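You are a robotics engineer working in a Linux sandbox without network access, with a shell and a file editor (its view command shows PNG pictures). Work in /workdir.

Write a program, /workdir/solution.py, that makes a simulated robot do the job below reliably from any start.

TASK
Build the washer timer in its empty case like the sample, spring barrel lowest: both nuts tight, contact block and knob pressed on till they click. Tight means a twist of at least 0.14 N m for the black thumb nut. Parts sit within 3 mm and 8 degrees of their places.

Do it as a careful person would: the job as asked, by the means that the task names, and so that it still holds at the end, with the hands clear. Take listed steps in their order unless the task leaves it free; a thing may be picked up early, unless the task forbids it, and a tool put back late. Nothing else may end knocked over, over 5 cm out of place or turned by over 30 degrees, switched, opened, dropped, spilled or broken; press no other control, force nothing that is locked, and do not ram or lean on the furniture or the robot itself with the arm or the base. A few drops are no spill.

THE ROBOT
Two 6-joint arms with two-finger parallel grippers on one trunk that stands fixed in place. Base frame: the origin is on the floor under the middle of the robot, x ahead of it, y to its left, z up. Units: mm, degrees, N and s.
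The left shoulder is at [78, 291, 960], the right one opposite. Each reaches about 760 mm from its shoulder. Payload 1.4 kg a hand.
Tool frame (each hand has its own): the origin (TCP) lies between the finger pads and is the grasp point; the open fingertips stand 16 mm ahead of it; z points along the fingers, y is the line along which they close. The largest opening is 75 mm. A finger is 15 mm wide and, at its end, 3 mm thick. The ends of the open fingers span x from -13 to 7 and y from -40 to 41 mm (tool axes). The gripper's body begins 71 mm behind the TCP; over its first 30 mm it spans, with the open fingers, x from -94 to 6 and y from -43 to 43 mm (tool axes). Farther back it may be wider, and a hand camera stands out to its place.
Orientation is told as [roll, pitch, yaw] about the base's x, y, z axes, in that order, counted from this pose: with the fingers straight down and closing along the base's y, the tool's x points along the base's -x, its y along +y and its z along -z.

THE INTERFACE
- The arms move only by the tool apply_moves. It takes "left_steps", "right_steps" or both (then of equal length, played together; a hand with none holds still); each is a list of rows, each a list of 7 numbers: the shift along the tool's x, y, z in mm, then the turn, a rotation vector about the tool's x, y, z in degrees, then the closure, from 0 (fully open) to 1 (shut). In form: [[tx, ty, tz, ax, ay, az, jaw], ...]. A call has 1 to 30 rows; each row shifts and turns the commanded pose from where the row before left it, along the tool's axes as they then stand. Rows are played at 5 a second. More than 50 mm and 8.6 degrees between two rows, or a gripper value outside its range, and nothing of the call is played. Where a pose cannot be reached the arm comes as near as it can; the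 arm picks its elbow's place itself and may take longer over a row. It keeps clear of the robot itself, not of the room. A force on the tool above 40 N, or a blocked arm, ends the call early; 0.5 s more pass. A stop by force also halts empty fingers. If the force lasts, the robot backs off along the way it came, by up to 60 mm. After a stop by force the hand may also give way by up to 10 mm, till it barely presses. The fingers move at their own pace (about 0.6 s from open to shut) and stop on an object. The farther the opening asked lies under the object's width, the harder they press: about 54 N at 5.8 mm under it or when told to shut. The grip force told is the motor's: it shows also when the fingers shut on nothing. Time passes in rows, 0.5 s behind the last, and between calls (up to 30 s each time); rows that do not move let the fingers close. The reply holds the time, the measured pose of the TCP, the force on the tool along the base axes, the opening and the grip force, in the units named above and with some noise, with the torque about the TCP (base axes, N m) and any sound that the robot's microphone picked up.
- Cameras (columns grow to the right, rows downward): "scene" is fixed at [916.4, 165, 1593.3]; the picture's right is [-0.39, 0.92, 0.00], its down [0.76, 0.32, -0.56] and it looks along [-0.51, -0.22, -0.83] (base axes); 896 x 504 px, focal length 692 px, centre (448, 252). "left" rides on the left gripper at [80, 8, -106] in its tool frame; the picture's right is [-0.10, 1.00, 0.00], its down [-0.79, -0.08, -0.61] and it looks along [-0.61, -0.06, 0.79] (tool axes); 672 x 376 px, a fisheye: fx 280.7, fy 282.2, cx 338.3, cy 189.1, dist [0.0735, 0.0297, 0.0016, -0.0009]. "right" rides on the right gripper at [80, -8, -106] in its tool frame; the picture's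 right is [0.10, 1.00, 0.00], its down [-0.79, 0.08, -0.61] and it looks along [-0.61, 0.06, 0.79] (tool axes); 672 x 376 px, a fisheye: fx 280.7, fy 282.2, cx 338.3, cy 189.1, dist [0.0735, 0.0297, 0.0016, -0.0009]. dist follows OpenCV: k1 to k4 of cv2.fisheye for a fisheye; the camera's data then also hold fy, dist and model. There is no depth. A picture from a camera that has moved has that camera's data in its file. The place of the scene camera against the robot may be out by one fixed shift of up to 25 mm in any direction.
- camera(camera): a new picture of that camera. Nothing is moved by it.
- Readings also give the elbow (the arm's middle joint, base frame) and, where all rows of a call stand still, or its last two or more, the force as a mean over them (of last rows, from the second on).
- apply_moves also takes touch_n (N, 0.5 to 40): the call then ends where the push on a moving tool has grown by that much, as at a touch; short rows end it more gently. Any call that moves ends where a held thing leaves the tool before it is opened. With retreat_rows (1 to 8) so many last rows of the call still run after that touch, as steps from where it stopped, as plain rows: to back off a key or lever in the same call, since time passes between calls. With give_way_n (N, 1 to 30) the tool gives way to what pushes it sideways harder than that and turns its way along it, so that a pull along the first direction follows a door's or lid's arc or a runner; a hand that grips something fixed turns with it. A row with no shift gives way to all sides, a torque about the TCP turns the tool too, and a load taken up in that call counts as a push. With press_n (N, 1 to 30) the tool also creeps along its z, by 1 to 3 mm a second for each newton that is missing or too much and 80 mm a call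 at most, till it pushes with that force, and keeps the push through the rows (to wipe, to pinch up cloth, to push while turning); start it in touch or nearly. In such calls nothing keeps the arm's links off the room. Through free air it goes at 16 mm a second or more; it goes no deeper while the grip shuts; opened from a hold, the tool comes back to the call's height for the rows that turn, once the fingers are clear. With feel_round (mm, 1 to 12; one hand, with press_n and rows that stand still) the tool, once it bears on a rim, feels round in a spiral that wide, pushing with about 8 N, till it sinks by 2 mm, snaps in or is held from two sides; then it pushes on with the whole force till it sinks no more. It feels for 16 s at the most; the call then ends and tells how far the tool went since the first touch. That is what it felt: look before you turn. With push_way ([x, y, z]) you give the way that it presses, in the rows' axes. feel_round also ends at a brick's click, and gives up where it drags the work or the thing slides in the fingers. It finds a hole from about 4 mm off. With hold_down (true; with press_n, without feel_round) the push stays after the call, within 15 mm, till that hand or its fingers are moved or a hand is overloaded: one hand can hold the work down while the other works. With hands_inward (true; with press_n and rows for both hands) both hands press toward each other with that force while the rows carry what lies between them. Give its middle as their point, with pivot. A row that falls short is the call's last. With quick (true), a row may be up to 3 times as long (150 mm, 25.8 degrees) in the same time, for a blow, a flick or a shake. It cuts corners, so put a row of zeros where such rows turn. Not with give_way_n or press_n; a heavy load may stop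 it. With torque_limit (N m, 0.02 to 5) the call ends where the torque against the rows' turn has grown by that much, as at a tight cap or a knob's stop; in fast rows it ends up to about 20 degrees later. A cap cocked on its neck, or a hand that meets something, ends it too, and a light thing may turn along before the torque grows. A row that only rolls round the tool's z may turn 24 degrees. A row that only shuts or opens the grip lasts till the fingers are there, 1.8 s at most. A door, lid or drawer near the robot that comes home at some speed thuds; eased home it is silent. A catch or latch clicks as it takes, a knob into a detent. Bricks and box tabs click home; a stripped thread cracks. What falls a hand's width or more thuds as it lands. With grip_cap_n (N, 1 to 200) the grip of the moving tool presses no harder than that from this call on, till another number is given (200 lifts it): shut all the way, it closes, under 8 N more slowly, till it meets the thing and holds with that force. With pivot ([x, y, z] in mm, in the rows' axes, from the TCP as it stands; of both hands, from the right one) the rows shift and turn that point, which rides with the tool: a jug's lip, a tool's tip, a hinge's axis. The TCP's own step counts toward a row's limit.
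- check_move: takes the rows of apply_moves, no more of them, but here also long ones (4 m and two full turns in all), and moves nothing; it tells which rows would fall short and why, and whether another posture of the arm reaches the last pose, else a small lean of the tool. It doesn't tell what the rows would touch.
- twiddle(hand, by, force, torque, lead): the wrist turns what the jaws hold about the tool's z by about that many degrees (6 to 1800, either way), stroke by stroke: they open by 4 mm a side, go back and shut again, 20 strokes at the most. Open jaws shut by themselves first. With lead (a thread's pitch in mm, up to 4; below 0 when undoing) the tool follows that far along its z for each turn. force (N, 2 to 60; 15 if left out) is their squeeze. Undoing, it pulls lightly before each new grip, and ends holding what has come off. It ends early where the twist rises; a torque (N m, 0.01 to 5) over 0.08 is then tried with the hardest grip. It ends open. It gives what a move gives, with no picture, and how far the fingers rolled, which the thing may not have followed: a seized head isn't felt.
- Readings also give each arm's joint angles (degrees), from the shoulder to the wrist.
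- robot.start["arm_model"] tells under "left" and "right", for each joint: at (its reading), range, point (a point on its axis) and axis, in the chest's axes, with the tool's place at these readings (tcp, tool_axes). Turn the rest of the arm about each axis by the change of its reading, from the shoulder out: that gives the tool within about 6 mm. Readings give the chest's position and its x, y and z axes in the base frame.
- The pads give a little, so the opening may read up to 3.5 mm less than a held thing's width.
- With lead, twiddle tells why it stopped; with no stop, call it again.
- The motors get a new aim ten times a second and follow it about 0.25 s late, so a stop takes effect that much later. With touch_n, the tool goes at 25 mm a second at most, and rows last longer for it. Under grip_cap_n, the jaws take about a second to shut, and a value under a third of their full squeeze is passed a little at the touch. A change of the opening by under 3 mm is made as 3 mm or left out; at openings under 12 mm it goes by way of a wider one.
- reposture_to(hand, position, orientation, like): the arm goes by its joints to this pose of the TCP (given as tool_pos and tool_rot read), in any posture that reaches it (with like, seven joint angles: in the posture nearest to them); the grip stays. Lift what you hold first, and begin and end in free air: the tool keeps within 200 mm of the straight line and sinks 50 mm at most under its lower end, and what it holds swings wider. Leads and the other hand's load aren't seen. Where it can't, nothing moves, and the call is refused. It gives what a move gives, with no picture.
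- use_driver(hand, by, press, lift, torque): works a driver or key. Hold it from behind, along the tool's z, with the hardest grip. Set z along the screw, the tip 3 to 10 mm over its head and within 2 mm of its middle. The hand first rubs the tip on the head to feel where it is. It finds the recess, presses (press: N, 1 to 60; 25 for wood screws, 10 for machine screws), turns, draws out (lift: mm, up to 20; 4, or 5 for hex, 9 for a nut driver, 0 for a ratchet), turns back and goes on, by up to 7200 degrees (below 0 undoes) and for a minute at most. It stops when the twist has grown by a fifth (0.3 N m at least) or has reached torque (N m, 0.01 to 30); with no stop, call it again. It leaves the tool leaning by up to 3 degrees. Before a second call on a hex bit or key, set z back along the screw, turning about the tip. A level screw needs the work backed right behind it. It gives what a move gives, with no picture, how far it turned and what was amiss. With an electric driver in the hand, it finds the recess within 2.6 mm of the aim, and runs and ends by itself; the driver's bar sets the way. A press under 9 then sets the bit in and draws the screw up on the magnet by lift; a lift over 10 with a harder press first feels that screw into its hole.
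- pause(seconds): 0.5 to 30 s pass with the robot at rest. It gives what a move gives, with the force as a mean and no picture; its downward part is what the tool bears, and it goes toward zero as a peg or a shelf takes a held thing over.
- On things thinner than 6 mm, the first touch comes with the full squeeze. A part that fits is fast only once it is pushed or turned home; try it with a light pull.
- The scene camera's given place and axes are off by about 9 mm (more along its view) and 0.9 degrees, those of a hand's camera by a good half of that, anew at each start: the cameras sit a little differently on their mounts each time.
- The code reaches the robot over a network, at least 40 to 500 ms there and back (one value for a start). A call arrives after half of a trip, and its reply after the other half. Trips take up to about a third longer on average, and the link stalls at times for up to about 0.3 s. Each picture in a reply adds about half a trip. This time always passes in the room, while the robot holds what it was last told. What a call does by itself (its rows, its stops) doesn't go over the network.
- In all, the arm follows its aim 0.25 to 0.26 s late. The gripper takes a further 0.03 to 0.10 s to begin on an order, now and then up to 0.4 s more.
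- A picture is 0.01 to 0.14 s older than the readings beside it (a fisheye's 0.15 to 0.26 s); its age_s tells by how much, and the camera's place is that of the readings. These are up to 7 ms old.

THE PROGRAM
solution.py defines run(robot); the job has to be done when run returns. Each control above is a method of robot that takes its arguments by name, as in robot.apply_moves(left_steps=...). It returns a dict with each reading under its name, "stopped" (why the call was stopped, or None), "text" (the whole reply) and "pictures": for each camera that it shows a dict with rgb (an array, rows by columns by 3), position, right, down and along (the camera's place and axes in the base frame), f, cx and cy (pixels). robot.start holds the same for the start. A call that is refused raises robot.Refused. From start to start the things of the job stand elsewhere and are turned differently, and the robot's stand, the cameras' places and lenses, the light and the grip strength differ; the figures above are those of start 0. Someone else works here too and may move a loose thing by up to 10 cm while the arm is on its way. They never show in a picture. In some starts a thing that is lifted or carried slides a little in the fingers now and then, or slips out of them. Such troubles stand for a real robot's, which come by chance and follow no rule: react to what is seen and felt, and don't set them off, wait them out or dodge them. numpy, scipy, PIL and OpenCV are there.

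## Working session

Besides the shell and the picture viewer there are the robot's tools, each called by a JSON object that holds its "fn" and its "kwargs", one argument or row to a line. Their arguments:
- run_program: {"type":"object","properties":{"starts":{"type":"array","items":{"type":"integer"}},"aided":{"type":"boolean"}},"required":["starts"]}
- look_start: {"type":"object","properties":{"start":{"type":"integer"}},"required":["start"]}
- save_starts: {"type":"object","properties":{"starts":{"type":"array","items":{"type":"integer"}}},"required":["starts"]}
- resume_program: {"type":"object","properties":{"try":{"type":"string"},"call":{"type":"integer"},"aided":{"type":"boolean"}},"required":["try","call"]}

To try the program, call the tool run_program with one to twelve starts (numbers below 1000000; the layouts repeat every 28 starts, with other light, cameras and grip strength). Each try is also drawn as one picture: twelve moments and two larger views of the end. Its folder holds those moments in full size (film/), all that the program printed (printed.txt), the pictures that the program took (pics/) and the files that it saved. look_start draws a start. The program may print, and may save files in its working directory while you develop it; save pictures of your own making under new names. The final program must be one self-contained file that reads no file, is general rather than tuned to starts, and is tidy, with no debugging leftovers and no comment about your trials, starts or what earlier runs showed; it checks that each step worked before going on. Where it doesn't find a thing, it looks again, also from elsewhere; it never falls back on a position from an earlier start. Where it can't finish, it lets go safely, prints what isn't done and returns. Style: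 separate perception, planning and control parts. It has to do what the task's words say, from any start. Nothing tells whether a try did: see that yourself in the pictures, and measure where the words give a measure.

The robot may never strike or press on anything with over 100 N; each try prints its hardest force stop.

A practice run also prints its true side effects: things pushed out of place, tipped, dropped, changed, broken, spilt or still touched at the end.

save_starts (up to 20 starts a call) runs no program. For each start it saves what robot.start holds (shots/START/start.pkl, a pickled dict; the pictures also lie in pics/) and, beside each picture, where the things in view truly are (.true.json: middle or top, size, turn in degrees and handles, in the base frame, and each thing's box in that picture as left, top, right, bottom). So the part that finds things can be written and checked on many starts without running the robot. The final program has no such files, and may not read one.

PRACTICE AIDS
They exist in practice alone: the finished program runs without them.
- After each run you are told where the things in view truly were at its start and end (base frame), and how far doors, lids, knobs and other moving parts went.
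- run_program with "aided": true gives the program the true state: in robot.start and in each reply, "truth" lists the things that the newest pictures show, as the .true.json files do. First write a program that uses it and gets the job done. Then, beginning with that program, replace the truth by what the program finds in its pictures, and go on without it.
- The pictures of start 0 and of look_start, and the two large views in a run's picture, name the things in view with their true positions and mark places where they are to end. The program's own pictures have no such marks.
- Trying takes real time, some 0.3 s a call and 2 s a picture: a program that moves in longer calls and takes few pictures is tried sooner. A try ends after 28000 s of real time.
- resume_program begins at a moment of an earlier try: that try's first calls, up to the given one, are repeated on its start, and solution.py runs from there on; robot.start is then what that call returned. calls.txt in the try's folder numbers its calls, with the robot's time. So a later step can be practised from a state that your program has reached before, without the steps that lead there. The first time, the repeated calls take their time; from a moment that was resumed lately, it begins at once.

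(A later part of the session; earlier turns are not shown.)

```bash
cd /workdir; cat src/60_hand.py
```

```text
# ======================================================================================
# Control: what a hand can do with the parts
# ======================================================================================

class Lost(Trouble):
    """A part is not where it was thought to be."""


class Moved(Trouble):
    """A part was found somewhere else."""


def squared(held, solid):
    """How a part lies in the hand once the pads have shut on it."""
    across = held[:3, np.abs(held[1, :3]).argmax()]
    axes = Rotation.align_vectors((0, np.sign(across[1]), 0), across)[0].as_matrix()
    held = frame(axes, FINGERTIP - axes @ FINGERTIP) @ held
    return shifted(held, (0, -moved(held, solid.middle)[1], 0))


class Hand:
    """An arm that looks at the parts, takes them and builds them in."""
    PARKED = np.array([-55.0, -5, 95, 70, 90, 0])
    PECKS = ((0, 0), (0, 0), (-1.5, 0), (1.5, 0), (0, 0), (-3, 0), (3, 0), (0, 1.4), (0, -1.4), (0, 0),
             (1.6, 1.6), (-1.6, -1.6), (1.6, -1.6), (-1.6, 1.6))      # along and across the camera's view
    HARD_TWIST = 0.16   # N m beyond the friction of the joints

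    def __init__(self, robot, side, world):
        self.arm, self.world = Arm(robot, side), world
        self.calibrated = False
        self.part = None
        self.held = None        # the part in the tool frame
        self.width = 0.0        # of the part, between the fingers
        self.origin = None      # the pose in which the part was taken

    # -- getting about

    def outline(self):
        """Points over the hand and what it holds, in the tool frame."""
        points = hand_points(max(self.arm.opening, FULL_OPENING * (1 - self.arm.closure)))
        return points if self.part is None else np.vstack([points, moved(self.held, self.part.solid.points[::3])])

    def rise_needed(self):
        """A function that tells for tool poses how much higher the hand has to be to move sideways."""
        relief, points = Relief(self.world.bodies(self.part)), self.outline()
        return lambda tools: relief.rise(moved(tools, points))

    def rise(self, least=0.0):
        height = max(self.rise_needed()(self.arm.tool), least)
        if height > 3:
            self.arm.lift(height)

    def travel(self, goal, least=0.0):
        """Goes to a clear place over a goal, at least so much higher."""
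        self.rise()
        rise = self.rise_needed()
        self.arm.swing(self.arm.model.joints_for(raised(goal, max(rise(goal), least))), rise)

    def park(self):
        """Gets out of the other arm's way."""
        if np.abs(self.arm.joints - self.PARKED).max() > 5:
            if self.arm.model is None:
                self.arm.swing(self.PARKED)
            else:
                self.rise()
                self.arm.swing(self.PARKED, self.rise_needed())

    # -- looking

    def locate(self, picture, wide=False):
        """Learns where the hand is from a picture that shows the case; returns the fit if it does."""
        arm, others = self.arm, self.world.loose_bodies()
        arm.pose_picture(picture)
        doubt = arm.camera_doubt(picture.joints)
        fit = Fit(picture.pose) if wide else fit_camera(picture, doubt, others, (8, 5, 3, 2, 1.5))
        if wide or fit.count > 200 and fit.support < 0.4:
            fit = search_camera(picture, doubt * (1 if wide else 4), others)
        step = step_of(inverse(picture.pose) @ fit.pose)
        surprise = step @ np.linalg.solve(doubt + np.linalg.inv(fit.information + 1e-6 * np.eye(6)), step)
        before = arm.miss(HERE)  #DBG
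        if fit.support < 0.4 or fit.count < 80 or surprise > (400 if fit.support * fit.count > 300 else 60):
            note(f"     cam rejected {fit.support:.2f}/{fit.count} s{surprise:.0f}")  #DBG
            return None
        arm.learn(picture, fit, jolt=max(surprise - 15, 0) / 50)
        note(f"     cam {fit.support:.2f}/{fit.count} s{surprise:.0f}", before - arm.miss(HERE))  #DBG
        return fit

    def look(self):
        """Takes a picture and learns from it where the hand is."""
        picture = self.arm.snap()
        if self.part is not None:
            self.part.pose = self.arm.tool @ self.held
        self.locate(picture)
        return picture

    def go_to_view(self, target, distance, elevation, swing=0.0):
        view = plan_view(self.arm.model, self.arm.mount, Relief(self.world.bodies()), target, distance, elevation, swing)
        self.travel(view)

    def overview(self):
        """A picture of the table from the posture in which the arm began."""
        self.arm.choose_opening(FULL_OPENING)
        self.arm.swing(self.arm.chain.at)
        picture = self.arm.snap()
        picture.hide_hand(self.arm.mount, picture.opening)
        return picture

    def calibrate(self):
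        """Learns the errors of the arm and of its camera's mount from three views of the case."""
        arm, pictures, fits = self.arm, [], []
        arm.choose_opening(FULL_OPENING)
        for view in ((300, 50, 0), (260, 44, -35), (230, 36, 35)):
            self.go_to_view(np.array([0, -20, FLOOR]), *view)
            pictures.append(arm.snap())
            fits.append(self.locate(pictures[-1], wide=True))
        mount = fit_mount(pictures, arm.told_mount)
        note("mount", step_of(inverse(arm.told_mount) @ mount.pose), mount.support)  #DBG
        if not any(fits) or mount.support < 0.25:
            raise Trouble(f"the {arm.side} camera does not show the case and the fingers")
        arm.mount, arm.model = mount.pose, ArmModel(arm.chain, arm.model.stand)
        for picture, fit in zip(pictures, fits):
            if fit is not None:
                arm.learn(picture, fit)
        self.calibrated = True

    def sight(self, picture, part, expected):
        """The pose of a part that should lie about where it is expected."""
        others, middle = self.world.bodies(part), moved(expected, part.solid.middle)
        close, all_round = ([0], [0]) if part.round else (np.r_[-12:13:3], np.r_[0:360:6])
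        for yaws, reach in ((close, 20), (all_round, 120)):
            score, pose = sight_part(picture, part, turned(expected, yaws), around(middle, reach), others)[0]
            note(f"   sight {score:.2f}", pose[:3, 3] - expected[:3, 3])  #DBG
            fit = self.measure(picture, part, pose)
            if score * fit.support > 0.15:
                part.pose = fit.pose
                step = step_of(inverse(expected) @ fit.pose)
                if length(step[:3]) < 12 and length(step[3:]) < 12:
                    return fit.pose
                part.pose = self.world.settled(part, fit.pose)
                raise Moved(f"the {part.name} lies elsewhere")
        self.world.false_leads.append((part.name, middle))
        raise Lost(f"the {part.name} is not where it was seen")

    def measure(self, picture, part, pose):
        """Fits a part that rests on something at about that pose."""
        arm, rest = self.arm, self.world.settled(part, pose)
        ground = ground_at(moved(pose, part.corners))
        askew = rest[2, 3] < 7 and ground.min() < ground.max()
        ray = unit(moved(pose, part.solid.middle) - picture.pose[:3, 3])
        start = shifted(pose if askew else frame(rest[:3, :3], pose[:3, 3]), ray * (rest - pose)[2, 3] / ray[2])
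        sink = np.sqrt(arm.tool[2, :3] @ arm.model.doubt_at(arm.joints)[:3, :3] @ arm.tool[2, :3])
        lean = 7 if askew else 0.5
        doubt = along_own_axes(start, spread((4, 4, sink / 2 + askew), (lean, lean, 0.01 if part.round else 3)))
        fits = [fit_thing(picture, part.solid, start @ frame(origin=(0, along, 0)), doubt, self.world.bodies(part),
                          (6, 4, 3, 2, 1.5), part.teeth) for along in ((0, -4, 4) if part.kind == "plate" else (0,))]
        fit = max(fits, key=lambda fit: fit.support)
        note(f"   fit {fit.support:.2f}/{fit.count} sink {sink:.1f}", fit.pose[:3, 3] - pose[:3, 3], fit.pose[:3, 3], f"lean {lean_of(fit.pose):.0f}")  #DBG
        return fit

    def look_again(self, part, pose):
        """Measures a part once more after a short move."""
        picture = self.arm.snap()
        seen = inverse(self.arm.tool) @ pose
        self.locate(picture)
        fit = self.measure(picture, part, self.arm.tool @ seen)
        if fit.support < 0.2:
            raise Moved(f"the {part.name} has shifted")
        return fit.pose

    def look_at_held(self):
        """Learns where the hand is and how the part lies in it, which may have slid."""
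        self.check_hold()
        picture, part, tool = self.look(), self.part, self.arm.tool
        to_part = adjoint(inverse(self.held)) @ adjoint(frame(origin=FINGERTIP))
        steady = spread((0.5, 0.3, 0.3), (0.3, 0.5, 0.3))
        slid = spread((1, 0.3, 1), (0.3, 4, 0.3)) + along_own_axes(tool, spread((0, 0, 4), 0))
        fits = [fit_thing(picture, part.solid, tool @ self.held, to_part @ doubt @ to_part.T,
                          self.world.bodies(part), reaches, part.teeth)
                for doubt, reaches in ((steady, (3, 2, 1.5)), (slid, (12, 8, 5, 3, 2, 1.5)))]
        fit = fits[bool(fits[1].support > 1.25 * fits[0].support + 0.05)]
        note(f"   held {fits[0].support:.2f},{fits[1].support:.2f}/{fit.count}", step_of(inverse(tool @ self.held) @ fit.pose), "SLID" * (fit is fits[1]))  #DBG
        if fit.support > 0.1:
            self.held = inverse(tool) @ fit.pose

    # -- taking and putting down

    def check_hold(self):
        if not -5.5 < self.arm.opening - self.width < 3:
            raise Lost(f"the {self.part.name} is not between the fingers")

    def widest_opening(self, part, tool, least):
        """How far the fingers can open at a tool pose without coming near other things."""
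        openings = np.minimum(least + np.arange(0, 21, 4), FULL_OPENING)
        cramp = Relief(self.world.bodies(part), part).cramp(moved(tool, hand_points(openings)))
        return openings[np.cumprod(cramp[1:] == 0).sum()]

    def reach_round(self, part, pose, grip):
        """Sets the open fingers down on both sides of a part; returns its pose."""
        arm = self.arm
        for _ in range(4):
            top = moved(pose, part.corners)[:, 2].max()
            hover = np.clip(top + 4 - moved(pose @ grip, FINGERTIP)[2], 10, 22)
            arm.glide(raised(pose @ grip, hover), pace=15)
            pose = self.look_again(part, pose)
            arm.dip(FINGERTIP, moved(pose @ grip, FINGERTIP) + 4 * UP, 5 if part.hub else 4)
            arm.settle(FINGERTIP, moved(pose @ grip, FINGERTIP)[2])
            pose = self.look_again(part, pose)
            ahead, aside, deep = arm.miss(pose @ grip) @ level_axes(arm.tool)
            note(f"  at grip: ahead {ahead:.1f} aside {aside:.1f} deep {deep:.1f} open {arm.opening:.0f}")  #DBG
            if abs(ahead) < (2.8 if part.round else 4) and abs(aside) < 5 and -3 < deep < 6:
                return pose
            arm.lift(hover + 10)
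        raise Trouble(f"the fingers do not get round the {part.name}")

    def approach(self, part, expected, tool, opening):
        """Sets the fingers down at a tool pose that is planned for the expected pose of a part; returns its pose."""
        self.arm.choose_opening(opening)
        self.travel(tool, least=50)
        return self.reach_round(part, self.sight(self.look(), part, expected), inverse(expected) @ tool)

    def take(self, part, transfer):
        arm, opening = self.arm, transfer.width + transfer.room
        tool = above_ground(transfer.start @ transfer.grip, hand_points(opening))
        opening = opening if part.hub else self.widest_opening(part, tool, opening)
        pose = self.approach(part, transfer.start, tool, opening)
        self.held = squared(inverse(arm.tool) @ pose, part.solid)
        self.part, self.width, self.origin = part, transfer.width, transfer.start
        arm.set_opening(0)
        note("  shut", arm.opening, arm.reply[arm.side + "_grasp_force"])  #DBG
        self.check_hold()
        self.rise(least=25)

    def pull(self, part, pull):
        arm, expected = self.arm, part.pose
        hook = above_ground(pull.hook, hand_points(pull.opening))
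        start = self.approach(part, expected, hook, pull.opening)
        goal = shifted(hook, (start - expected)[:3, 3] * (1, 1, 0) + pull.way + HOOK_GAP * unit(pull.way))
        arm.glide(goal, pace=6, free=False)
        note("  pulled", arm.miss(goal))  #DBG
        part.pose = self.world.settled(part, shifted(start, pull.way))
        self.rise(least=50)
        self.sight(self.look(), part, part.pose)
        part.pose = self.world.settled(part, part.pose)

    def let_go(self, pose):
        """Opens the fingers, leaves the part at a pose, and rises."""
        self.arm.set_opening(self.widest_opening(self.part, self.arm.tool, self.width + 9))
        self.part.pose, self.part = pose, None
        self.rise(least=45)

    def height_over(self, pose):
        return (self.arm.tool @ self.held)[2, 3] - pose[2, 3]

    def lower_to(self, pose):
        """Brings the held part down until it rests at a pose."""
        goal = above_ground(pose @ inverse(self.held), hand_points(self.width))
        if self.height_over(pose) > 14:
            self.arm.glide(raised(goal, 8), free=False)
        self.arm.glide(raised(goal, -2), pace=5, free=False)
        self.check_hold()
        note("  lowered", step_of(inverse(pose) @ self.arm.tool @ self.held))  #DBG

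    def put_down(self, pose):
        self.travel(pose @ inverse(self.held), least=35)
        self.look_at_held()
        self.lower_to(pose)
        self.let_go(self.world.settled(self.part, self.arm.tool @ self.held))

    def release(self):
        """Puts back what the hand still holds, and gets clear of the things."""
        if self.part is not None:
            try:
                self.check_hold()
                self.put_down(self.origin)
            except Lost:
                self.let_go(None)
        self.rise(least=25)

    def set_down_here(self):
        """Lowers what the hand holds until it touches something, and lets it go."""
        if self.part is not None:
            self.arm.glide(raised(self.arm.tool, -self.height_over(HERE)), pace=5, free=False, touch_n=10)
            self.let_go(None)

    # -- building in

    def bring_over(self, seat):
        self.travel(raised(seat, self.part.entry) @ inverse(self.held), least=25)
        self.look_at_held()

    def thread_on(self, seat):
        """Gets the held part onto its pin, stud or shaft, or into its pocket, by light dips."""
        arm, part = self.arm, self.part
        for peck in self.PECKS:
            arm.glide(raised(seat, part.entry + 4.5) @ inverse(self.held), pace=9)
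            self.look_at_held()
            note("  hover", step_of(inverse(raised(seat, part.entry)) @ arm.tool @ self.held))  #DBG
            target = seat[:3, 3] + level_axes(arm.tool) @ (*peck, part.entry + 1)
            arm.dip(self.held[:3, 3], target, 8, may_roll=part.round)
            if not arm.clicked and self.height_over(seat) > part.entry - 2.5:
                arm.deepen(3)
            self.check_hold()
            note("  peck", step_of(inverse(raised(seat, part.entry)) @ arm.tool @ self.held))  #DBG
            if arm.clicked or self.height_over(seat) < part.entry - 2.5:
                return
            arm.lift(14)
        raise Trouble(f"the {part.name} does not go on")

    def press(self, seat):
        """Pushes the held part down harder and harder until it clicks."""
        arm, point = self.arm, self.held[:3, 3]
        arm.take_command()
        per_newton, rest = arm.load(point, -UP), arm.aim
        for force in np.arange(4.0, 25, 4):
            done = arm.play(rest + np.outer([force - 2, force, force], per_newton))
            note(f"  press {force}", step_of(inverse(seat) @ arm.tool @ self.held), arm.reply[arm.side + "_force"])  #DBG
            if arm.clicked or not done:
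                break
        if done:
            arm.play(rest + np.outer(np.linspace(force, 0, 4)[1:], per_newton))
        note(f"  eased", step_of(inverse(seat) @ arm.tool @ self.held), arm.reply[arm.side + "_force"])  #DBG
        return arm.clicked

    def build_in(self, seat):
        part, self.arm.clicked = self.part, False
        self.thread_on(seat)
        if part.fastening == "click":
            if not self.press(seat):
                raise Trouble(f"the {part.name} does not click")
        elif not part.fastening:
            self.lower_to(seat)
        self.let_go(raised(seat, 4.6 * (part.fastening == "thread")))

    def height_of(self, part):
        """How far a part is seen to stand over its seat; None if it is not seen there."""
        picture, others = self.look(), self.world.bodies(part)
        doubt = spread((0.4, 0.4, 1.5), (1.5, 1.5, 0.3))
        fits = [fit_thing(picture, part.solid, raised(part.seat, height), doubt, others, (4, 3, 2, 1.5), part.teeth)
                for height in np.arange(0, part.entry + 1, 2.5)]
        fit = max(fits, key=lambda fit: fit.support * fit.count)
        height = fit.pose[2, 3] - part.seat[2, 3]
        note(f"  check {fit.support:.2f}/{fit.count} height {height:.1f} lean {lean_of(fit.pose):.0f}", *(f"{f.support:.1f}" for f in fits[:8]))  #DBG
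        return height if fit.support > 0.25 and fit.count > 15 else None

    def stroke(self, nut, strokes):
        """Turns a nut by one stroke and goes back; tells the twist at its end, or None if the grip failed."""
        arm, width, axis = self.arm, nut.widths[0], inverse(strokes.grip)[:3, 3]
        arm.dip(axis, nut.seat[:3, 3] + 6 * UP, 6, may_roll=True)
        arm.settle(axis, nut.seat[2, 3])
        arm.set_opening(0)
        m0, w = moved(arm.tool, axis) - nut.seat[:3, 3], arm.opening  #DBG
        arc = arm.model.joints_for(strokes.arc(strokes.first, strokes.last))
        turned_round = -5.5 < arm.opening - width < 3 and arm.follow(arc[1:], free=False, quick=True)
        twist = arm.reply[f"{arm.side}_wrist_torque"][2] if turned_round else None
        note("  stroke", m0, w, moved(arm.tool, axis) - nut.seat[:3, 3], f"at {strokes.heading_of(arm.tool):.0f}", "M", arm.reply[arm.side + "_wrist_torque"], arm.reply[arm.side + "_grasp_force"])  #DBG
        arm.set_opening(width + FINGER_ROOM)
        back = raised(strokes.arc(strokes.heading_of(arm.tool), strokes.first), 18)
        arm.follow(arm.model.joints_for(np.concatenate([raised(back[:1], -9), back])), quick=True)
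        return twist

    def screw_down(self, nut, strokes):
        """Turns a nut until it lies on the plate and the fingers slip on it at their hardest grip."""
        arm, span = self.arm, strokes.first - strokes.last
        arm.choose_opening(nut.widths[0] + FINGER_ROOM)
        self.travel(strokes.tools(strokes.last))
        for heading in (strokes.last, strokes.last + span / 2):
            arm.swing(arm.model.joints_for(raised(strokes.tools(heading), 25)))
            self.look()
        arm.follow(arm.model.joints_for(raised(strokes.arc(strokes.last + span / 2, strokes.first), 18)))
        twists, hard, failed, down_at = [], 0, 0, np.inf
        while failed < 5 and len(twists) * span < 11 * 360:
            if hard > 1 or failed or len(twists) % 5 == 0:
                height = self.height_of(nut)
                down_at = min(down_at, len(twists)) if height is not None and height < 1.1 else np.inf
                if down_at <= len(twists) - (0 if hard > 1 else 2.5 * 360 / span):
                    return self.rise(least=30)
            twist = self.stroke(nut, strokes)
            failed = failed + 1 if twist is None else 0
            if twist is not None:
                running = np.median(twists) if len(twists) > 3 else 0.1
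                hard = hard + 1 if twist > running + self.HARD_TWIST else 0
                twists.append(twist)
        raise Trouble("the thumb nut does not get tight")
```

```bash
cd /workdir; cat src/70_job.py; ls dev runs | tr '\n' ' '; cat dev/lib.py dev/show.py dev/tr.py
```

```text
# ======================================================================================
# The job
# ======================================================================================

class Job:
    """Decides what is done next, and by which hand."""
    LOOKOUTS = ((-60, 150, 0), (-60, -100, 0), (-60, 330, 0), (0, 0, FLOOR), (40, 150, 0))

    def __init__(self, robot):
        self.robot, self.world = robot, World()
        self.hands = {side: Hand(robot, side, self.world) for side in ("left", "right")}
        self.scene_pose = None

    # -- the hands

    def models(self):
        return {side: hand.arm.model for side, hand in self.hands.items()}

    def park(self, but=None):
        for hand in self.hands.values():
            if hand is not but:
                hand.park()

    def ready(self, side):
        """The hand of that side, calibrated, with the other one out of its way."""
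        hand = self.hands[side]
        self.park(but=hand)
        if not hand.calibrated:
            hand.calibrate()
        return hand

    def nearest_hand(self, point):
        return self.ready(min(self.hands, key=lambda side: length(self.models()[side].shoulder_at - point)))

    def persist(self, attempts, step, *arguments):
        """Repeats a step until it tells that it is through."""
        for _ in range(attempts):
            try:
                for hand in self.hands.values():
                    if hand.part is not None:
                        hand.release()
                if step(*arguments):
                    return True
            except Trouble as trouble:
                print(trouble)
        return False

    def wind_up(self):
        """Leaves the hands empty and clear of the work."""
        for hand in self.hands.values():
            for step in [hand.release, hand.set_down_here] * (hand.part is not None) + [hand.park] * 2:
                try:
                    step()
                except Trouble as trouble:
                    print(trouble)

    # -- finding things

    def scene_picture(self):
        self.park()
        picture = Picture(self.robot.camera(camera="scene")["pictures"]["scene"])
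        picture.pose = self.scene_pose
        return picture

    def overviews(self):
        """Pictures of the whole table: the scene camera's, then those of the hands."""
        yield self.scene_picture()
        for hand in self.hands.values():
            self.park(but=hand)
            yield hand.overview()

    def find_case(self):
        """Finds the case and the parts, and tells the arms where they stand."""
        for picture in self.overviews():
            stand = find_case(picture)
            picture.pose = stand @ picture.told
            to_camera = adjoint(inverse(picture.pose))
            fit = search_camera(picture, to_camera @ spread((4, 4, 20), (1, 1, 1.5)) @ to_camera.T, FURNITURE)
            if fit.support > 0.45:
                picture.pose = fit.pose
                from_hand = picture.fisheye is not None
                self.scene_pose = stand @ self.scene_picture().told if from_hand else fit.pose
                for hand in self.hands.values():
                    hand.arm.model = ArmModel(hand.arm.chain, stand)
                self.world.survey(picture)
                note("survey", *(f"{p.name[:5]}" + ("?" if p.pose is None else f"{p.pose[:2, 3].round()}{p.score:.2f}") for p in self.world.parts))  #DBG
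                return True
        return False

    def search(self, part):
        """Looks for a part with the scene camera and then with the hands."""
        self.world.resurvey(self.scene_picture())
        for target in np.array(self.LOOKOUTS):
            if part.pose is None:
                hand = self.nearest_hand(target)
                hand.go_to_view(target, 260, 62)
                self.world.survey(hand.look(), anywhere=True)
        note("search", *(f"{p.name[:5]}" + ("?" if p.pose is None else f"{p.pose[:3, 3].round()}") for p in self.world.parts if not p.mounted))  #DBG
        if part.pose is None:
            self.world.false_leads.clear()
            raise Lost(f"the {part.name} is nowhere to be seen")

    def check_seat(self, hand, part):
        """Looks if a part sits where it belongs; one that does not gets the pose in which it is seen."""
        height = hand.height_of(part)
        if height is None:
            hand.go_to_view(part.seat[:3, 3], 170, 55)
            height = hand.height_of(part)
        part.pose = None if height is None else raised(part.seat, max(height, 0))
        part.mounted = height is not None and height < (7 if part.fastening == "thread" else 2.2)
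        part.mounted &= part.fastening != "click" or hand.arm.clicked

    # -- moving the parts

    def plan(self, part, failed, later=None):
        """The next move for a part, planned for calibrated arms."""
        if part.pose is None:
            self.search(part)
        while True:
            move = plan_move(part, self.models(), Relief(self.world.bodies(part), part), failed, later)
            fresh = [side for side in ([move.side] if move else self.hands) if not self.hands[side].calibrated]
            if fresh:
                self.ready(fresh[0])
            elif move:
                return move
            else:
                self.world.false_leads.append((part.name, moved(part.pose, part.solid.middle)))
                part.pose = None
                raise Trouble(f"no hand can take the {part.name}")

    def make_move(self, part, move, failed):
        """Carries out a pull or a transfer; one that goes wrong is added to the failed ones."""
        hand, at_seat = self.ready(move.side), False
        if isinstance(move, Pull): note(f"== {part.name} PULL {move.side} {move.cost:.0f}", part.pose[:3, 3], desc(move.hook), move.way)  #DBG
        else: note(f"== {part.name} {move.side} {move.cost:.0f}", move.start[:3, 3], desc(move.start @ move.grip), move.end[:3, 3], desc(move.end @ move.grip), move.room)  #DBG
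        try:
            if isinstance(move, Pull):
                failed.append(move)
                hand.pull(part, move)
            elif move.final:
                hand.take(part, move)
                hand.bring_over(move.end)
                at_seat = True
                hand.build_in(move.end)
            else:
                hand.take(part, move)
                hand.put_down(move.end)
        except Trouble as trouble:
            print(trouble)
            at_seat &= isinstance(trouble, Lost) or hand.part is None
            if isinstance(trouble, Lost):
                part.pose = None
            elif not isinstance(trouble, Moved) and isinstance(move, Transfer):
                failed.append(move)
            hand.release()
        if at_seat:
            self.check_seat(hand, part)

    def move_clear(self, part, failed):
        """Moves a loose part that the parts before it would hem in; tells whether it is clear."""
        later = Relief(self.world.bodies_before(part), part)
        if part.pose is not None and not is_hemmed_in(part, self.models(), later):
            return True
        self.make_move(part, self.plan(part, failed, later), failed)
        return False

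    def tighten(self, nut):
        strokes = plan_strokes(nut, self.models(), Relief(self.world.bodies(nut), nut))
        if strokes is None:
            raise Trouble("no hand can turn the thumb nut")
        hand = self.ready(strokes.side)
        note("strokes", strokes.side, desc(strokes.grip), strokes.first, strokes.last)  #DBG
        try:
            hand.screw_down(nut, strokes)
        except Trouble:
            hand.release()
            self.check_seat(hand, nut)
            raise
        nut.pose = nut.seat

    def advance(self, part, failed):
        """Takes a part one move further; tells whether it is built in for good."""
        if not part.mounted:
            self.make_move(part, self.plan(part, failed), failed)
        if part.mounted and part.fastening == "thread":
            self.tighten(part)
        return part.mounted

    def build(self):
        if self.scene_pose is None and not self.persist(2, self.find_case):
            return
        for number, part in enumerate(self.world.parts):
            if part.done or ONLY and not any(name in part.name for name in ONLY): continue  #DBG
            checkpoint(self, part.name)  #DBG
            if part.kind == "plate":
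                for waiting in self.world.parts[number + 1:]:
                    self.persist(7, self.move_clear, waiting, [])
            part.done = self.persist(14, self.advance, part, [])
            if not part.done:
                return


def run(robot):
    job = Job(robot)
    job.build()
    job.wind_up()
    undone = [part.name for part in job.world.parts if not part.done]
    print("not done: " + ", ".join(undone) if undone else "the timer is built")
dev: __pycache__ b1.py b2.py b3.py b4.py b5.py b6.py base.py bundle.py c1.py c2.py c3.py c4.py c5.py c6.py c7.py casem.py cl.py dbg1.py dbg2.py dbg3.py dbg4.py dims.py ed.py eng.py f1.py f2.py f3.py f4.py f5.py fake.py fing.py fit1.pkl fit1.py fit2.pkl fit3.pkl fit4.pkl jl.py k1.py k2.py k3.py k4.py lg.py lib.py m1.py mont.py pics.py plans.py poses.pkl reach.py replay.py show.py st.pkl tr.py views8.py  runs: 003_start8 004_start8 005_start0 005_start17 005_start24 005_start8 006_start17 006_start8 007_start8 008_start8 009_start17 010_start24 011_start17 012_start17 013_start17 014_start17 015_start17 016_start17 017_start19 018_start0 018_start19 019_start0 020_start0 021_start14 021_start20 021_start21 021_start4 021_start5 021_start9 """dev: load the source parts as one namespace"""
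import glob,sys,pickle,json,os,time
_src=''.join(open(f).read() for f in sorted(glob.glob('/workdir/src/[0-9]*.py')))+'\ndef note(*a): print(*a)\n'
open('/tmp/_all.py','w').write(_src)
exec(compile(_src,'/tmp/_all.py','exec'))
np.set_printoptions(suppress=True,precision=2,linewidth=200)
def start_of(s): return pickle.load(open(f'/workdir/shots/{s}/start.pkl','rb'))
def rpy2R(r): return Rotation.from_euler('xyz',r,degrees=True).as_matrix()@FINGERS_DOWN
def read_pose(r,h): return frame(rpy2R(r[h+'_tool_rot']),r[h+'_tool_pos'])
def draw(pic,pts=(),scale=2,box=None,im=None,col=(255,0,0),g=0.8,r=14):
    H,W=pic.image.shape[:2]; box=np.array(box if box is not None else (0,0,W,H)).astype(int)
    if im is None:
        M=np.array([[scale,0,(0.5-box[0])*scale-.5],[0,scale,(0.5-box[1])*scale-.5]],float)
        im=cv2.warpAffine((255*pic.image**g).astype(np.uint8),M,(int((box[2]-box[0])*scale),int((box[3]-box[1])*scale)),flags=cv2.INTER_CUBIC)
    for u in pts:
        q=(u-box[:2]+.5)*scale-.5
        if np.abs(q).max()<5000: cv2.circle(im,(int(round(q[0]*16)),int(round(q[1]*16))),r,col,-1,cv2.LINE_AA,4)
    return im
def sheet(ims,cols,path='/workdir/v/a.png'):
    h=max(i.shape[0] for i in ims); w=max(i.shape[1] for i in ims); n=-(-len(ims)//cols)
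    out=np.zeros((n*h,cols*w,3),np.uint8)
    for k,i in enumerate(ims): out[k//cols*h:k//cols*h+i.shape[0],k%cols*w:k%cols*w+i.shape[1]]=i
    cv2.imwrite(path,out[...,::-1])
def label(im,t): cv2.putText(im,str(t),(3,13),cv2.FONT_HERSHEY_SIMPLEX,.45,(255,0,255),1,cv2.LINE_AA); return im
def load(run):
    L=pickle.load(open(f'/workdir/runs/{run}/log.pkl','rb'))
    for n,kw,r,ps in L['log']:
        for p in ps.values(): p['enc']=p['rgb']
    return L
def picture_of(p): return Picture({**p,'rgb':cv2.imdecode(p['enc'],1)})
"""python3 show.py run n1 n2 ... [--part k] [--half 70] [--scale 4]: overlay of the models on the logged pictures"""
exec(open('/workdir/dev/lib.py').read())
import argparse
ap=argparse.ArgumentParser(); ap.add_argument('run'); ap.add_argument('n',type=int,nargs='+'); ap.add_argument('--part',type=int,default=None)
ap.add_argument('--half',type=int,default=70); ap.add_argument('--scale',type=float,default=3); ap.add_argument('--cols',type=int,default=3); ap.add_argument('--full',action='store_true'); ap.add_argument('--plain',action='store_true')
a=ap.parse_args()
run=glob.glob(f'/workdir/runs/{a.run}*')[0].split('/')[-1]
L=load(run); P=timer_parts(); ims=[]
for n in a.n:
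    s=L['shots'][n]; name,kw,r,ps=L['log'][s['at']]
    pic=picture_of(list(ps.values())[0]); pic.pose=s['pose']
    tool=pic.pose@inverse(s['mount'])
    poses=list(s['parts'])
    if s['index'] is not None: poses[s['index']]=tool@s['held']
    k=a.part if a.part is not None else s['index']
    bodies=FURNITURE+[(p.solid,q) for p,q in zip(P,poses) if q is not None]
    c=pic.pixels(moved(poses[k],P[k].solid.middle)) if k is not None else pic.pixels(moved(tool,FINGERTIP))
    box=None if a.full else (c[0]-a.half,c[1]-a.half,c[0]+a.half,c[1]+a.half)
    pic.hide_hand(s['mount'],s['opening'])
    im=draw(pic,[],a.scale,box)
    if not a.plain:
        o=outline_of(pic,(CASE,BENCH),HERE,bodies); im=draw(pic,pic.pixels(o.points),a.scale,box,im,(0,255,255))
        for p,q in zip(P,poses):
            if q is not None:
                o=outline_of(pic,[p.solid],q,HOUSINGS+bodies,tops_only=True)
                if len(o.points): im=draw(pic,pic.pixels(moved(q,o.points)),a.scale,box,im,(255,0,0))
    ims.append(label(im,n))
sheet(ims,a.cols)
"""python3 tr.py run name n0 n1: truth of a part in the case frame at the picture calls"""
exec(open('/workdir/dev/lib.py').read()); exec(open('/workdir/tests/rec.py').read())
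def case_truth(L,s):
    t={}
    for c in ['scene','left','right']:
        for th in json.load(open(f'/workdir/shots/{s%28}/pics/000_{c}.true.json'))['things']: t[(th['name'],tuple(th['centre']))]=th
    return true_stand(list(t.values()))
if __name__=='__main__':
    run=glob.glob(f'/workdir/runs/{sys.argv[1]}*')[0].split('/')[-1]; L=load(run); S=case_truth(L,int(run.split('start')[1]))
    for n,s in L['shots'].items():
        if int(sys.argv[3])<=n<=int(sys.argv[4]):
            r=L['log'][s['at']][2]; tool=s['pose']@inverse(s['mount']); o=''
            if s['index'] is not None: q=tool@s['held']; o=f"believed {moved(q,timer_parts()[s['index']].solid.middle).round(1)} lean {lean_of(q):.0f}"
            print(n,[(moved(S,t['centre']).round(1).tolist(),t.get('tilt'),t['yaw']) for t in r.get('truth',[]) if sys.argv[2] in t['name']],o)
```

```bash
cd /workdir; wc -l runs/021_start*/printed.txt; grep -v "cam [0-9]\|fit [0-9]" runs/021_start4/printed.txt | cut -c1-190 | sed -n 1,175p
```

```text
   439 runs/021_start14/printed.txt
   238 runs/021_start20/printed.txt
   231 runs/021_start21/printed.txt
   614 runs/021_start4/printed.txt
   319 runs/021_start5/printed.txt
   299 runs/021_start9/printed.txt
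  2140 total
5|10 survey sprin[-48.0 234.0]0.76 white[-14.0 293.0]0.55 yello[-117.0 -27.0]0.72 blue [43.0 341.0]0.73 brass[-33.0 458.0]0.22 switc[-78.0 330.0]0.24 conta[-81.0 171.0]0.44 top p[-106.0 -195
5|10 checkpoint spring barrel
11|34 mount [-0.1 2.9 1.0 -0.0 0.0 0.0] 0.8973257349992333
11|34 == spring barrel left 3 [-48.0 234.0 0.0] 20/-50 [0.0 22.0 15.0] 20/-60 12.0
13|40    sight 0.73 [-1.0 1.0 0.0]
17|45   at grip: ahead 4.0 aside 0.9 deep -0.3 open 26
22|52   at grip: ahead 0.6 aside -0.2 deep -0.3 open 26
23|53   shut 11.8 51.9
26|60    held 0.71,0.77/97 [-0.5 -0.1 -0.2 -0.0 -0.3 -0.0] 
28|62    held 0.74,0.75/97 [-0.1 -0.0 0.1 -0.0 -0.2 -0.0] 
28|62   hover [-0.5 -0.4 6.6 -0.0 -0.3 -0.2]
29|65   peck [0.4 0.4 -6.1 0.0 -0.6 -0.8]
31|69   lowered [0.6 0.2 0.2 0.1 -0.3 0.0]
34|73   check 0.98/108 height -0.2 lean 0 1.0 1.0 1.0 0.2 0.2 0.1 0.1 0.2
34|73 checkpoint white gear
34|73 == white gear left 5 [-14.0 293.0 -3.0] 30/-40 [8.1 -36.5 16.9] 30/-80 12.0
37|81    sight 0.30 [2.0 -3.0 0.0]
41|86   at grip: ahead 3.2 aside -0.9 deep -0.6 open 25
46|93   at grip: ahead 5.4 aside -2.3 deep 1.3 open 25
51|100   at grip: ahead 3.2 aside 1.1 deep -1.8 open 25
56|107   at grip: ahead 4.3 aside 1.2 deep 0.3 open 25
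the fingers do not get round the white gear
58|110 == white gear left 7 [-13.6 292.1 -1.7] 22/50 [8.1 -36.5 16.9] 30/-90 12.0
60|116      cam rejected 0.97/38 s1
60|116    sight 0.51 [3.0 2.0 0.0]
62|119      cam rejected 1.00/38 s1
64|121      cam rejected 0.97/38 s1
64|121   at grip: ahead 5.3 aside 2.8 deep -1.6 open 25
67|125      cam rejected 0.97/39 s1
69|128      cam rejected 0.97/40 s1
69|128   at grip: ahead 4.1 aside 0.0 deep -1.7 open 25
72|132      cam rejected 0.95/40 s2
74|134      cam rejected 0.96/40 s1
the white gear has shifted
75|137 == white gear left 7 [-10.5 294.1 -2.0] 24/50 [8.1 -36.5 16.9] 30/-90 12.0
77|139      cam rejected 1.00/35 s2
77|139    sight 0.54 [1.0 1.0 0.0]
79|142      cam rejected 0.97/37 s1
81|144      cam rejected 1.00/37 s1
81|144   at grip: ahead 5.9 aside 2.3 deep -1.2 open 25
84|148      cam rejected 0.94/39 s2
85|151   deepen 1.2
87|153      cam rejected 0.93/41 s9
the white gear has shifted
88|155 == white gear left 7 [-10.0 294.7 -1.7] 24/50 [8.1 -36.5 16.9] 30/-90 12.0
90|158      cam rejected 0.97/35 s2
90|158    sight 0.56 [0.0 1.0 0.0]
92|160      cam rejected 0.97/37 s1
94|163      cam rejected 0.97/36 s2
94|163   at grip: ahead 3.8 aside 1.6 deep -0.7 open 25
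97|167      cam rejected 0.93/40 s2
98|170   deepen 1.7
99|171   deepen 1.3
101|172      cam rejected 0.94/41 s8
the white gear has shifted
102|174 == white gear left 7 [-9.9 295.7 -1.7] 24/50 [8.1 -36.5 16.9] 30/-90 12.0
104|177      cam rejected 0.97/35 s3
104|177    sight 0.53 [2.0 -1.0 0.0]
106|180      cam rejected 0.97/37 s1
108|182      cam rejected 0.97/38 s1
108|182   at grip: ahead 4.7 aside 2.3 deep -0.8 open 25
111|186      cam rejected 0.92/39 s2
112|189   deepen 1.9
113|190   deepen 1.7
115|192      cam rejected 0.91/41 s8
115|192   at grip: ahead 2.9 aside 2.5 deep -1.8 open 25
118|196      cam rejected 0.90/40 s2
119|198   deepen 1.3
121|200      cam rejected 0.85/41 s8
121|200   at grip: ahead 3.4 aside 0.2 deep -1.0 open 25
124|203      cam rejected 0.90/40 s1
125|206   deepen 2.0
126|207   deepen 1.7
128|209      cam rejected 0.93/41 s8
128|209   at grip: ahead 3.5 aside 1.0 deep -1.9 open 25
the fingers do not get round the white gear
130|213 == white gear left 8 [-8.2 294.7 -1.3] 35/10 [8.1 -36.5 16.9] 35/-70 12.0
132|217    sight 0.52 [-2.0 -1.0 0.0]
136|222   at grip: ahead 1.8 aside -1.0 deep -0.5 open 25
137|224   shut 9.5 51.9
140|231    held 0.31,0.34/73 [0.1 0.0 0.1 0.0 -0.0 0.0] 
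142|234    held 0.46,0.46/76 [-0.1 -0.1 -0.1 -0.0 -0.0 -0.0] 
142|234   hover [2.1 0.7 10.9 0.4 -0.6 -0.0]
144|238   peck [3.4 1.5 -1.5 0.3 -1.7 0.8]
147|242    held 0.48,0.48/74 [-0.1 -0.2 -0.1 -0.0 0.0 -0.0] 
147|242   hover [-0.7 0.2 8.8 0.2 -0.3 0.0]
148|245   peck [2.8 -0.0 -4.9 -0.0 -1.2 0.3]
149|247   lowered [3.3 -0.1 7.3 0.0 -1.1 0.1]
152|250   check 0.70/85 height 0.6 lean 1 0.7 0.7 0.2 0.2 0.1 0.0 0.1
152|250 checkpoint yellow gear
152|250 == yellow gear left 4 [-117.0 -27.0 0.0] 25/-70 [-5.5 -17.5 21.9] 25/-60 12.0
155|255    sight 0.61 [-1.0 1.0 0.0]
158|260   deepen 2.3
160|262   at grip: ahead -1.4 aside -1.3 deep 1.0 open 24
161|263   shut 9.5 52.0
164|268    held 0.43,0.46/86 [-0.3 0.0 -0.2 -0.0 -0.2 0.0] 
166|270    held 0.56,0.56/88 [-0.0 -0.0 -0.0 0.0 -0.1 0.0] 
166|270   hover [0.6 3.8 6.9 -0.0 -0.4 0.6]
167|274   peck [0.4 -2.1 -4.2 -1.7 -0.9 4.4]
168|276   lowered [0.3 0.8 0.0 -0.7 -0.0 -0.0]
171|279   check 0.82/106 height 1.1 lean 0 0.7 0.8 0.8 0.2 0.2 0.2 0.1
171|279 checkpoint blue gear
171|279 == blue gear left 6 [43.0 341.0 -3.0] 25/-30 [15.3 -3.0 26.9] 25/-60 12.0
173|285    sight 0.80 [-2.0 2.0 0.0]
177|290   at grip: ahead 2.6 aside 0.4 deep 0.7 open 25
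178|292   shut 9.2 52.3
181|299    held 0.13,0.20/94 [-0.1 0.0 -0.0 -0.0 -0.1 0.0] 
183|302    held 0.23,0.25/82 [-0.2 0.1 -0.1 0.0 -0.1 0.0] 
183|302   hover [-0.5 0.8 5.7 -0.3 -0.1 0.0]
184|305   peck [1.2 -1.3 -5.0 -0.7 -0.6 0.5]
185|307   lowered [1.2 0.6 -0.1 -0.3 -0.5 0.3]
188|311   check 0.88/79 height 0.5 lean 0 0.9 0.9 0.9 0.2 0.2 0.1 0.1
188|311 checkpoint brass gear
188|311 == brass gear left 3 [-33.0 458.0 -3.0] 20/-110 [0.0 22.0 31.8] 20/-60 12.0
191|319      cam rejected 0.95/50 s0
191|319    sight 0.19 [-3.0 7.0 0.0]
191|319    sight 0.33 [67.0 -111.0 0.0]
the brass gear is not where it was seen
194|328 search brass[-105.0 417.0 -3.0] switc[-78.0 330.0 -3.0] conta[-81.0 171.0 6.0] top p[-106.0 -195.0 10.0] thumb[-12.0 -98.0 0.0] thumb[-140.0 106.0 0.0] knob[-137.0 26.0 0.0]
194|328 == brass gear left 5 [-105.0 417.0 -3.0] -5/-10 [0.0 22.0 31.8] -5/-180 12.0
196|336    sight 0.17 [-4.0 4.0 0.0]
196|336    sight 0.17 [-4.0 4.0 0.0]
the brass gear is not where it was seen
199|342 search brass[38.0 417.0 -3.0] switc[-78.0 330.0 -3.0] conta[-81.0 171.0 6.0] top p[-106.0 -195.0 10.0] thumb[-12.0 -98.0 0.0] thumb[-140.0 106.0 0.0] knob[-137.0 26.0 0.0]
199|342 == brass gear left 3 [38.0 417.0 -3.0] 20/-20 [0.0 22.0 31.8] 20/-60 12.0
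201|351    sight 0.18 [-18.0 -13.0 0.0]
201|351    sight 0.19 [65.0 48.0 0.0]
the brass gear is not where it was seen
206|366      cam rejected 0.99/77 s5
206|366 search brass[32.0 339.0 -3.0] switc[-78.0 330.0 -3.0] conta[-81.0 171.0 6.0] top p[-106.0 -195.0 10.0] thumb[-12.0 -98.0 0.0] thumb[-140.0 106.0 0.0] knob[-137.0 26.0 0.0]
206|366 == brass gear left 3 [32.0 339.0 -3.0] 20/-30 [0.0 22.0 31.8] 20/-60 12.0
208|371    sight 0.19 [1.0 3.0 0.0]
208|371    sight 0.21 [-58.0 -21.0 0.0]
the brass gear is not where it was seen
213|387      cam rejected 0.98/79 s4
220|409 mount [-2.9 -3.3 -2.2 -0.3 -0.0 -0.1] 0.822863968904434
222|413 search brass[18.0 142.0 0.0] switc[-78.0 330.0 -3.0] conta[-81.0 171.0 6.0] top p[-106.0 -195.0 10.0] thumb[-12.0 -98.0 0.0] thumb[-140.0 106.0 0.0] knob[-137.0 26.0 0.0]
223|421 == brass gear left 3 [18.0 142.0 0.0] 20/-50 [0.0 22.0 31.8] 20/-60 12.0
225|426    sight 0.70 [1.0 1.0 0.0]
229|431   at grip: ahead -0.9 aside -0.0 deep -0.7 open 27
230|433   shut 14.0 52.1
233|438    held 0.58,0.59/123 [0.2 0.1 0.2 0.0 -0.2 0.0] 
235|441    held 0.67,0.66/125 [0.0 0.0 0.1 -0.0 -0.2 0.0] 
235|441   hover [-0.8 0.1 5.5 -0.1 -0.3 0.1]
236|444   peck [0.4 -0.0 -4.2 -0.1 -0.6 -0.1]
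238|448   lowered [0.9 -0.0 0.8 0.0 -0.3 0.2]
241|451   check 0.68/112 height 0.0 lean 0 0.7 0.7 0.7 0.1 0.1 0.1 0.0 0.0
241|451 checkpoint switch cam
241|451 == switch cam left 3 [-78.0 330.0 -3.0] 20/20 [0.0 22.0 41.7] 20/-60 12.0
243|458    sight 0.61 [-2.0 2.0 0.0]
247|463   at grip: ahead 0.9 aside -0.8 deep 0.5 open 57
248|464   shut 23.8 52.4
251|472    held 0.17,0.20/63 [0.4 0.1 0.2 -0.0 0.0 0.0] 
253|474    held 0.21,0.22/62 [0.0 0.1 0.0 -0.0 -0.0 0.0] 
253|474   hover [2.5 1.0 9.1 0.1 -0.5 0.1]
254|478   peck [0.2 -0.9 -9.9 -0.1 -0.5 1.6]
256|481   lowered [0.8 0.4 1.4 0.0 -0.6 -0.2]
259|484   check 0.40/44 height 0.6 lean 0 0.4 0.4 0.3 0.0 0.0 0.0 0.0 0.0
259|484 checkpoint contact block
259|484 == contact block left 13 [-80.9 171.4 6.0] 10/-30 [-142.6 274.8 6.0] 10/-80 12.0
261|493    sight 0.54 [-1.0 1.0 0.0]
265|498   at grip: ahead -0.4 aside -0.2 deep -1.2 open 60
266|500   shut 26.9 52.2
269|505      cam rejected 0.54/52 s16
269|505    held 0.90,0.88/193 [-0.2 -0.1 0.8 -0.1 -0.3 -0.0] 
271|509   lowered [-0.1 -0.7 -4.0 0.0 0.9 -0.2]
273|512 == contact block left 10 [-144.0 278.7 6.0] -30/-80 [-40.0 130.0 1.3] 48/-60 12.0
275|520      cam rejected 0.96/56 s4
275|520    sight 0.54 [-2.0 -1.0 0.0]
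277|523      cam rejected 0.99/54 s2
278|525   deepen 3.6
279|527   deepen 3.9
281|528      cam rejected 0.96/51 s4
281|528   at grip: ahead 0.6 aside 0.4 deep -3.6 open 60
284|532      cam rejected 0.96/54 s2
```

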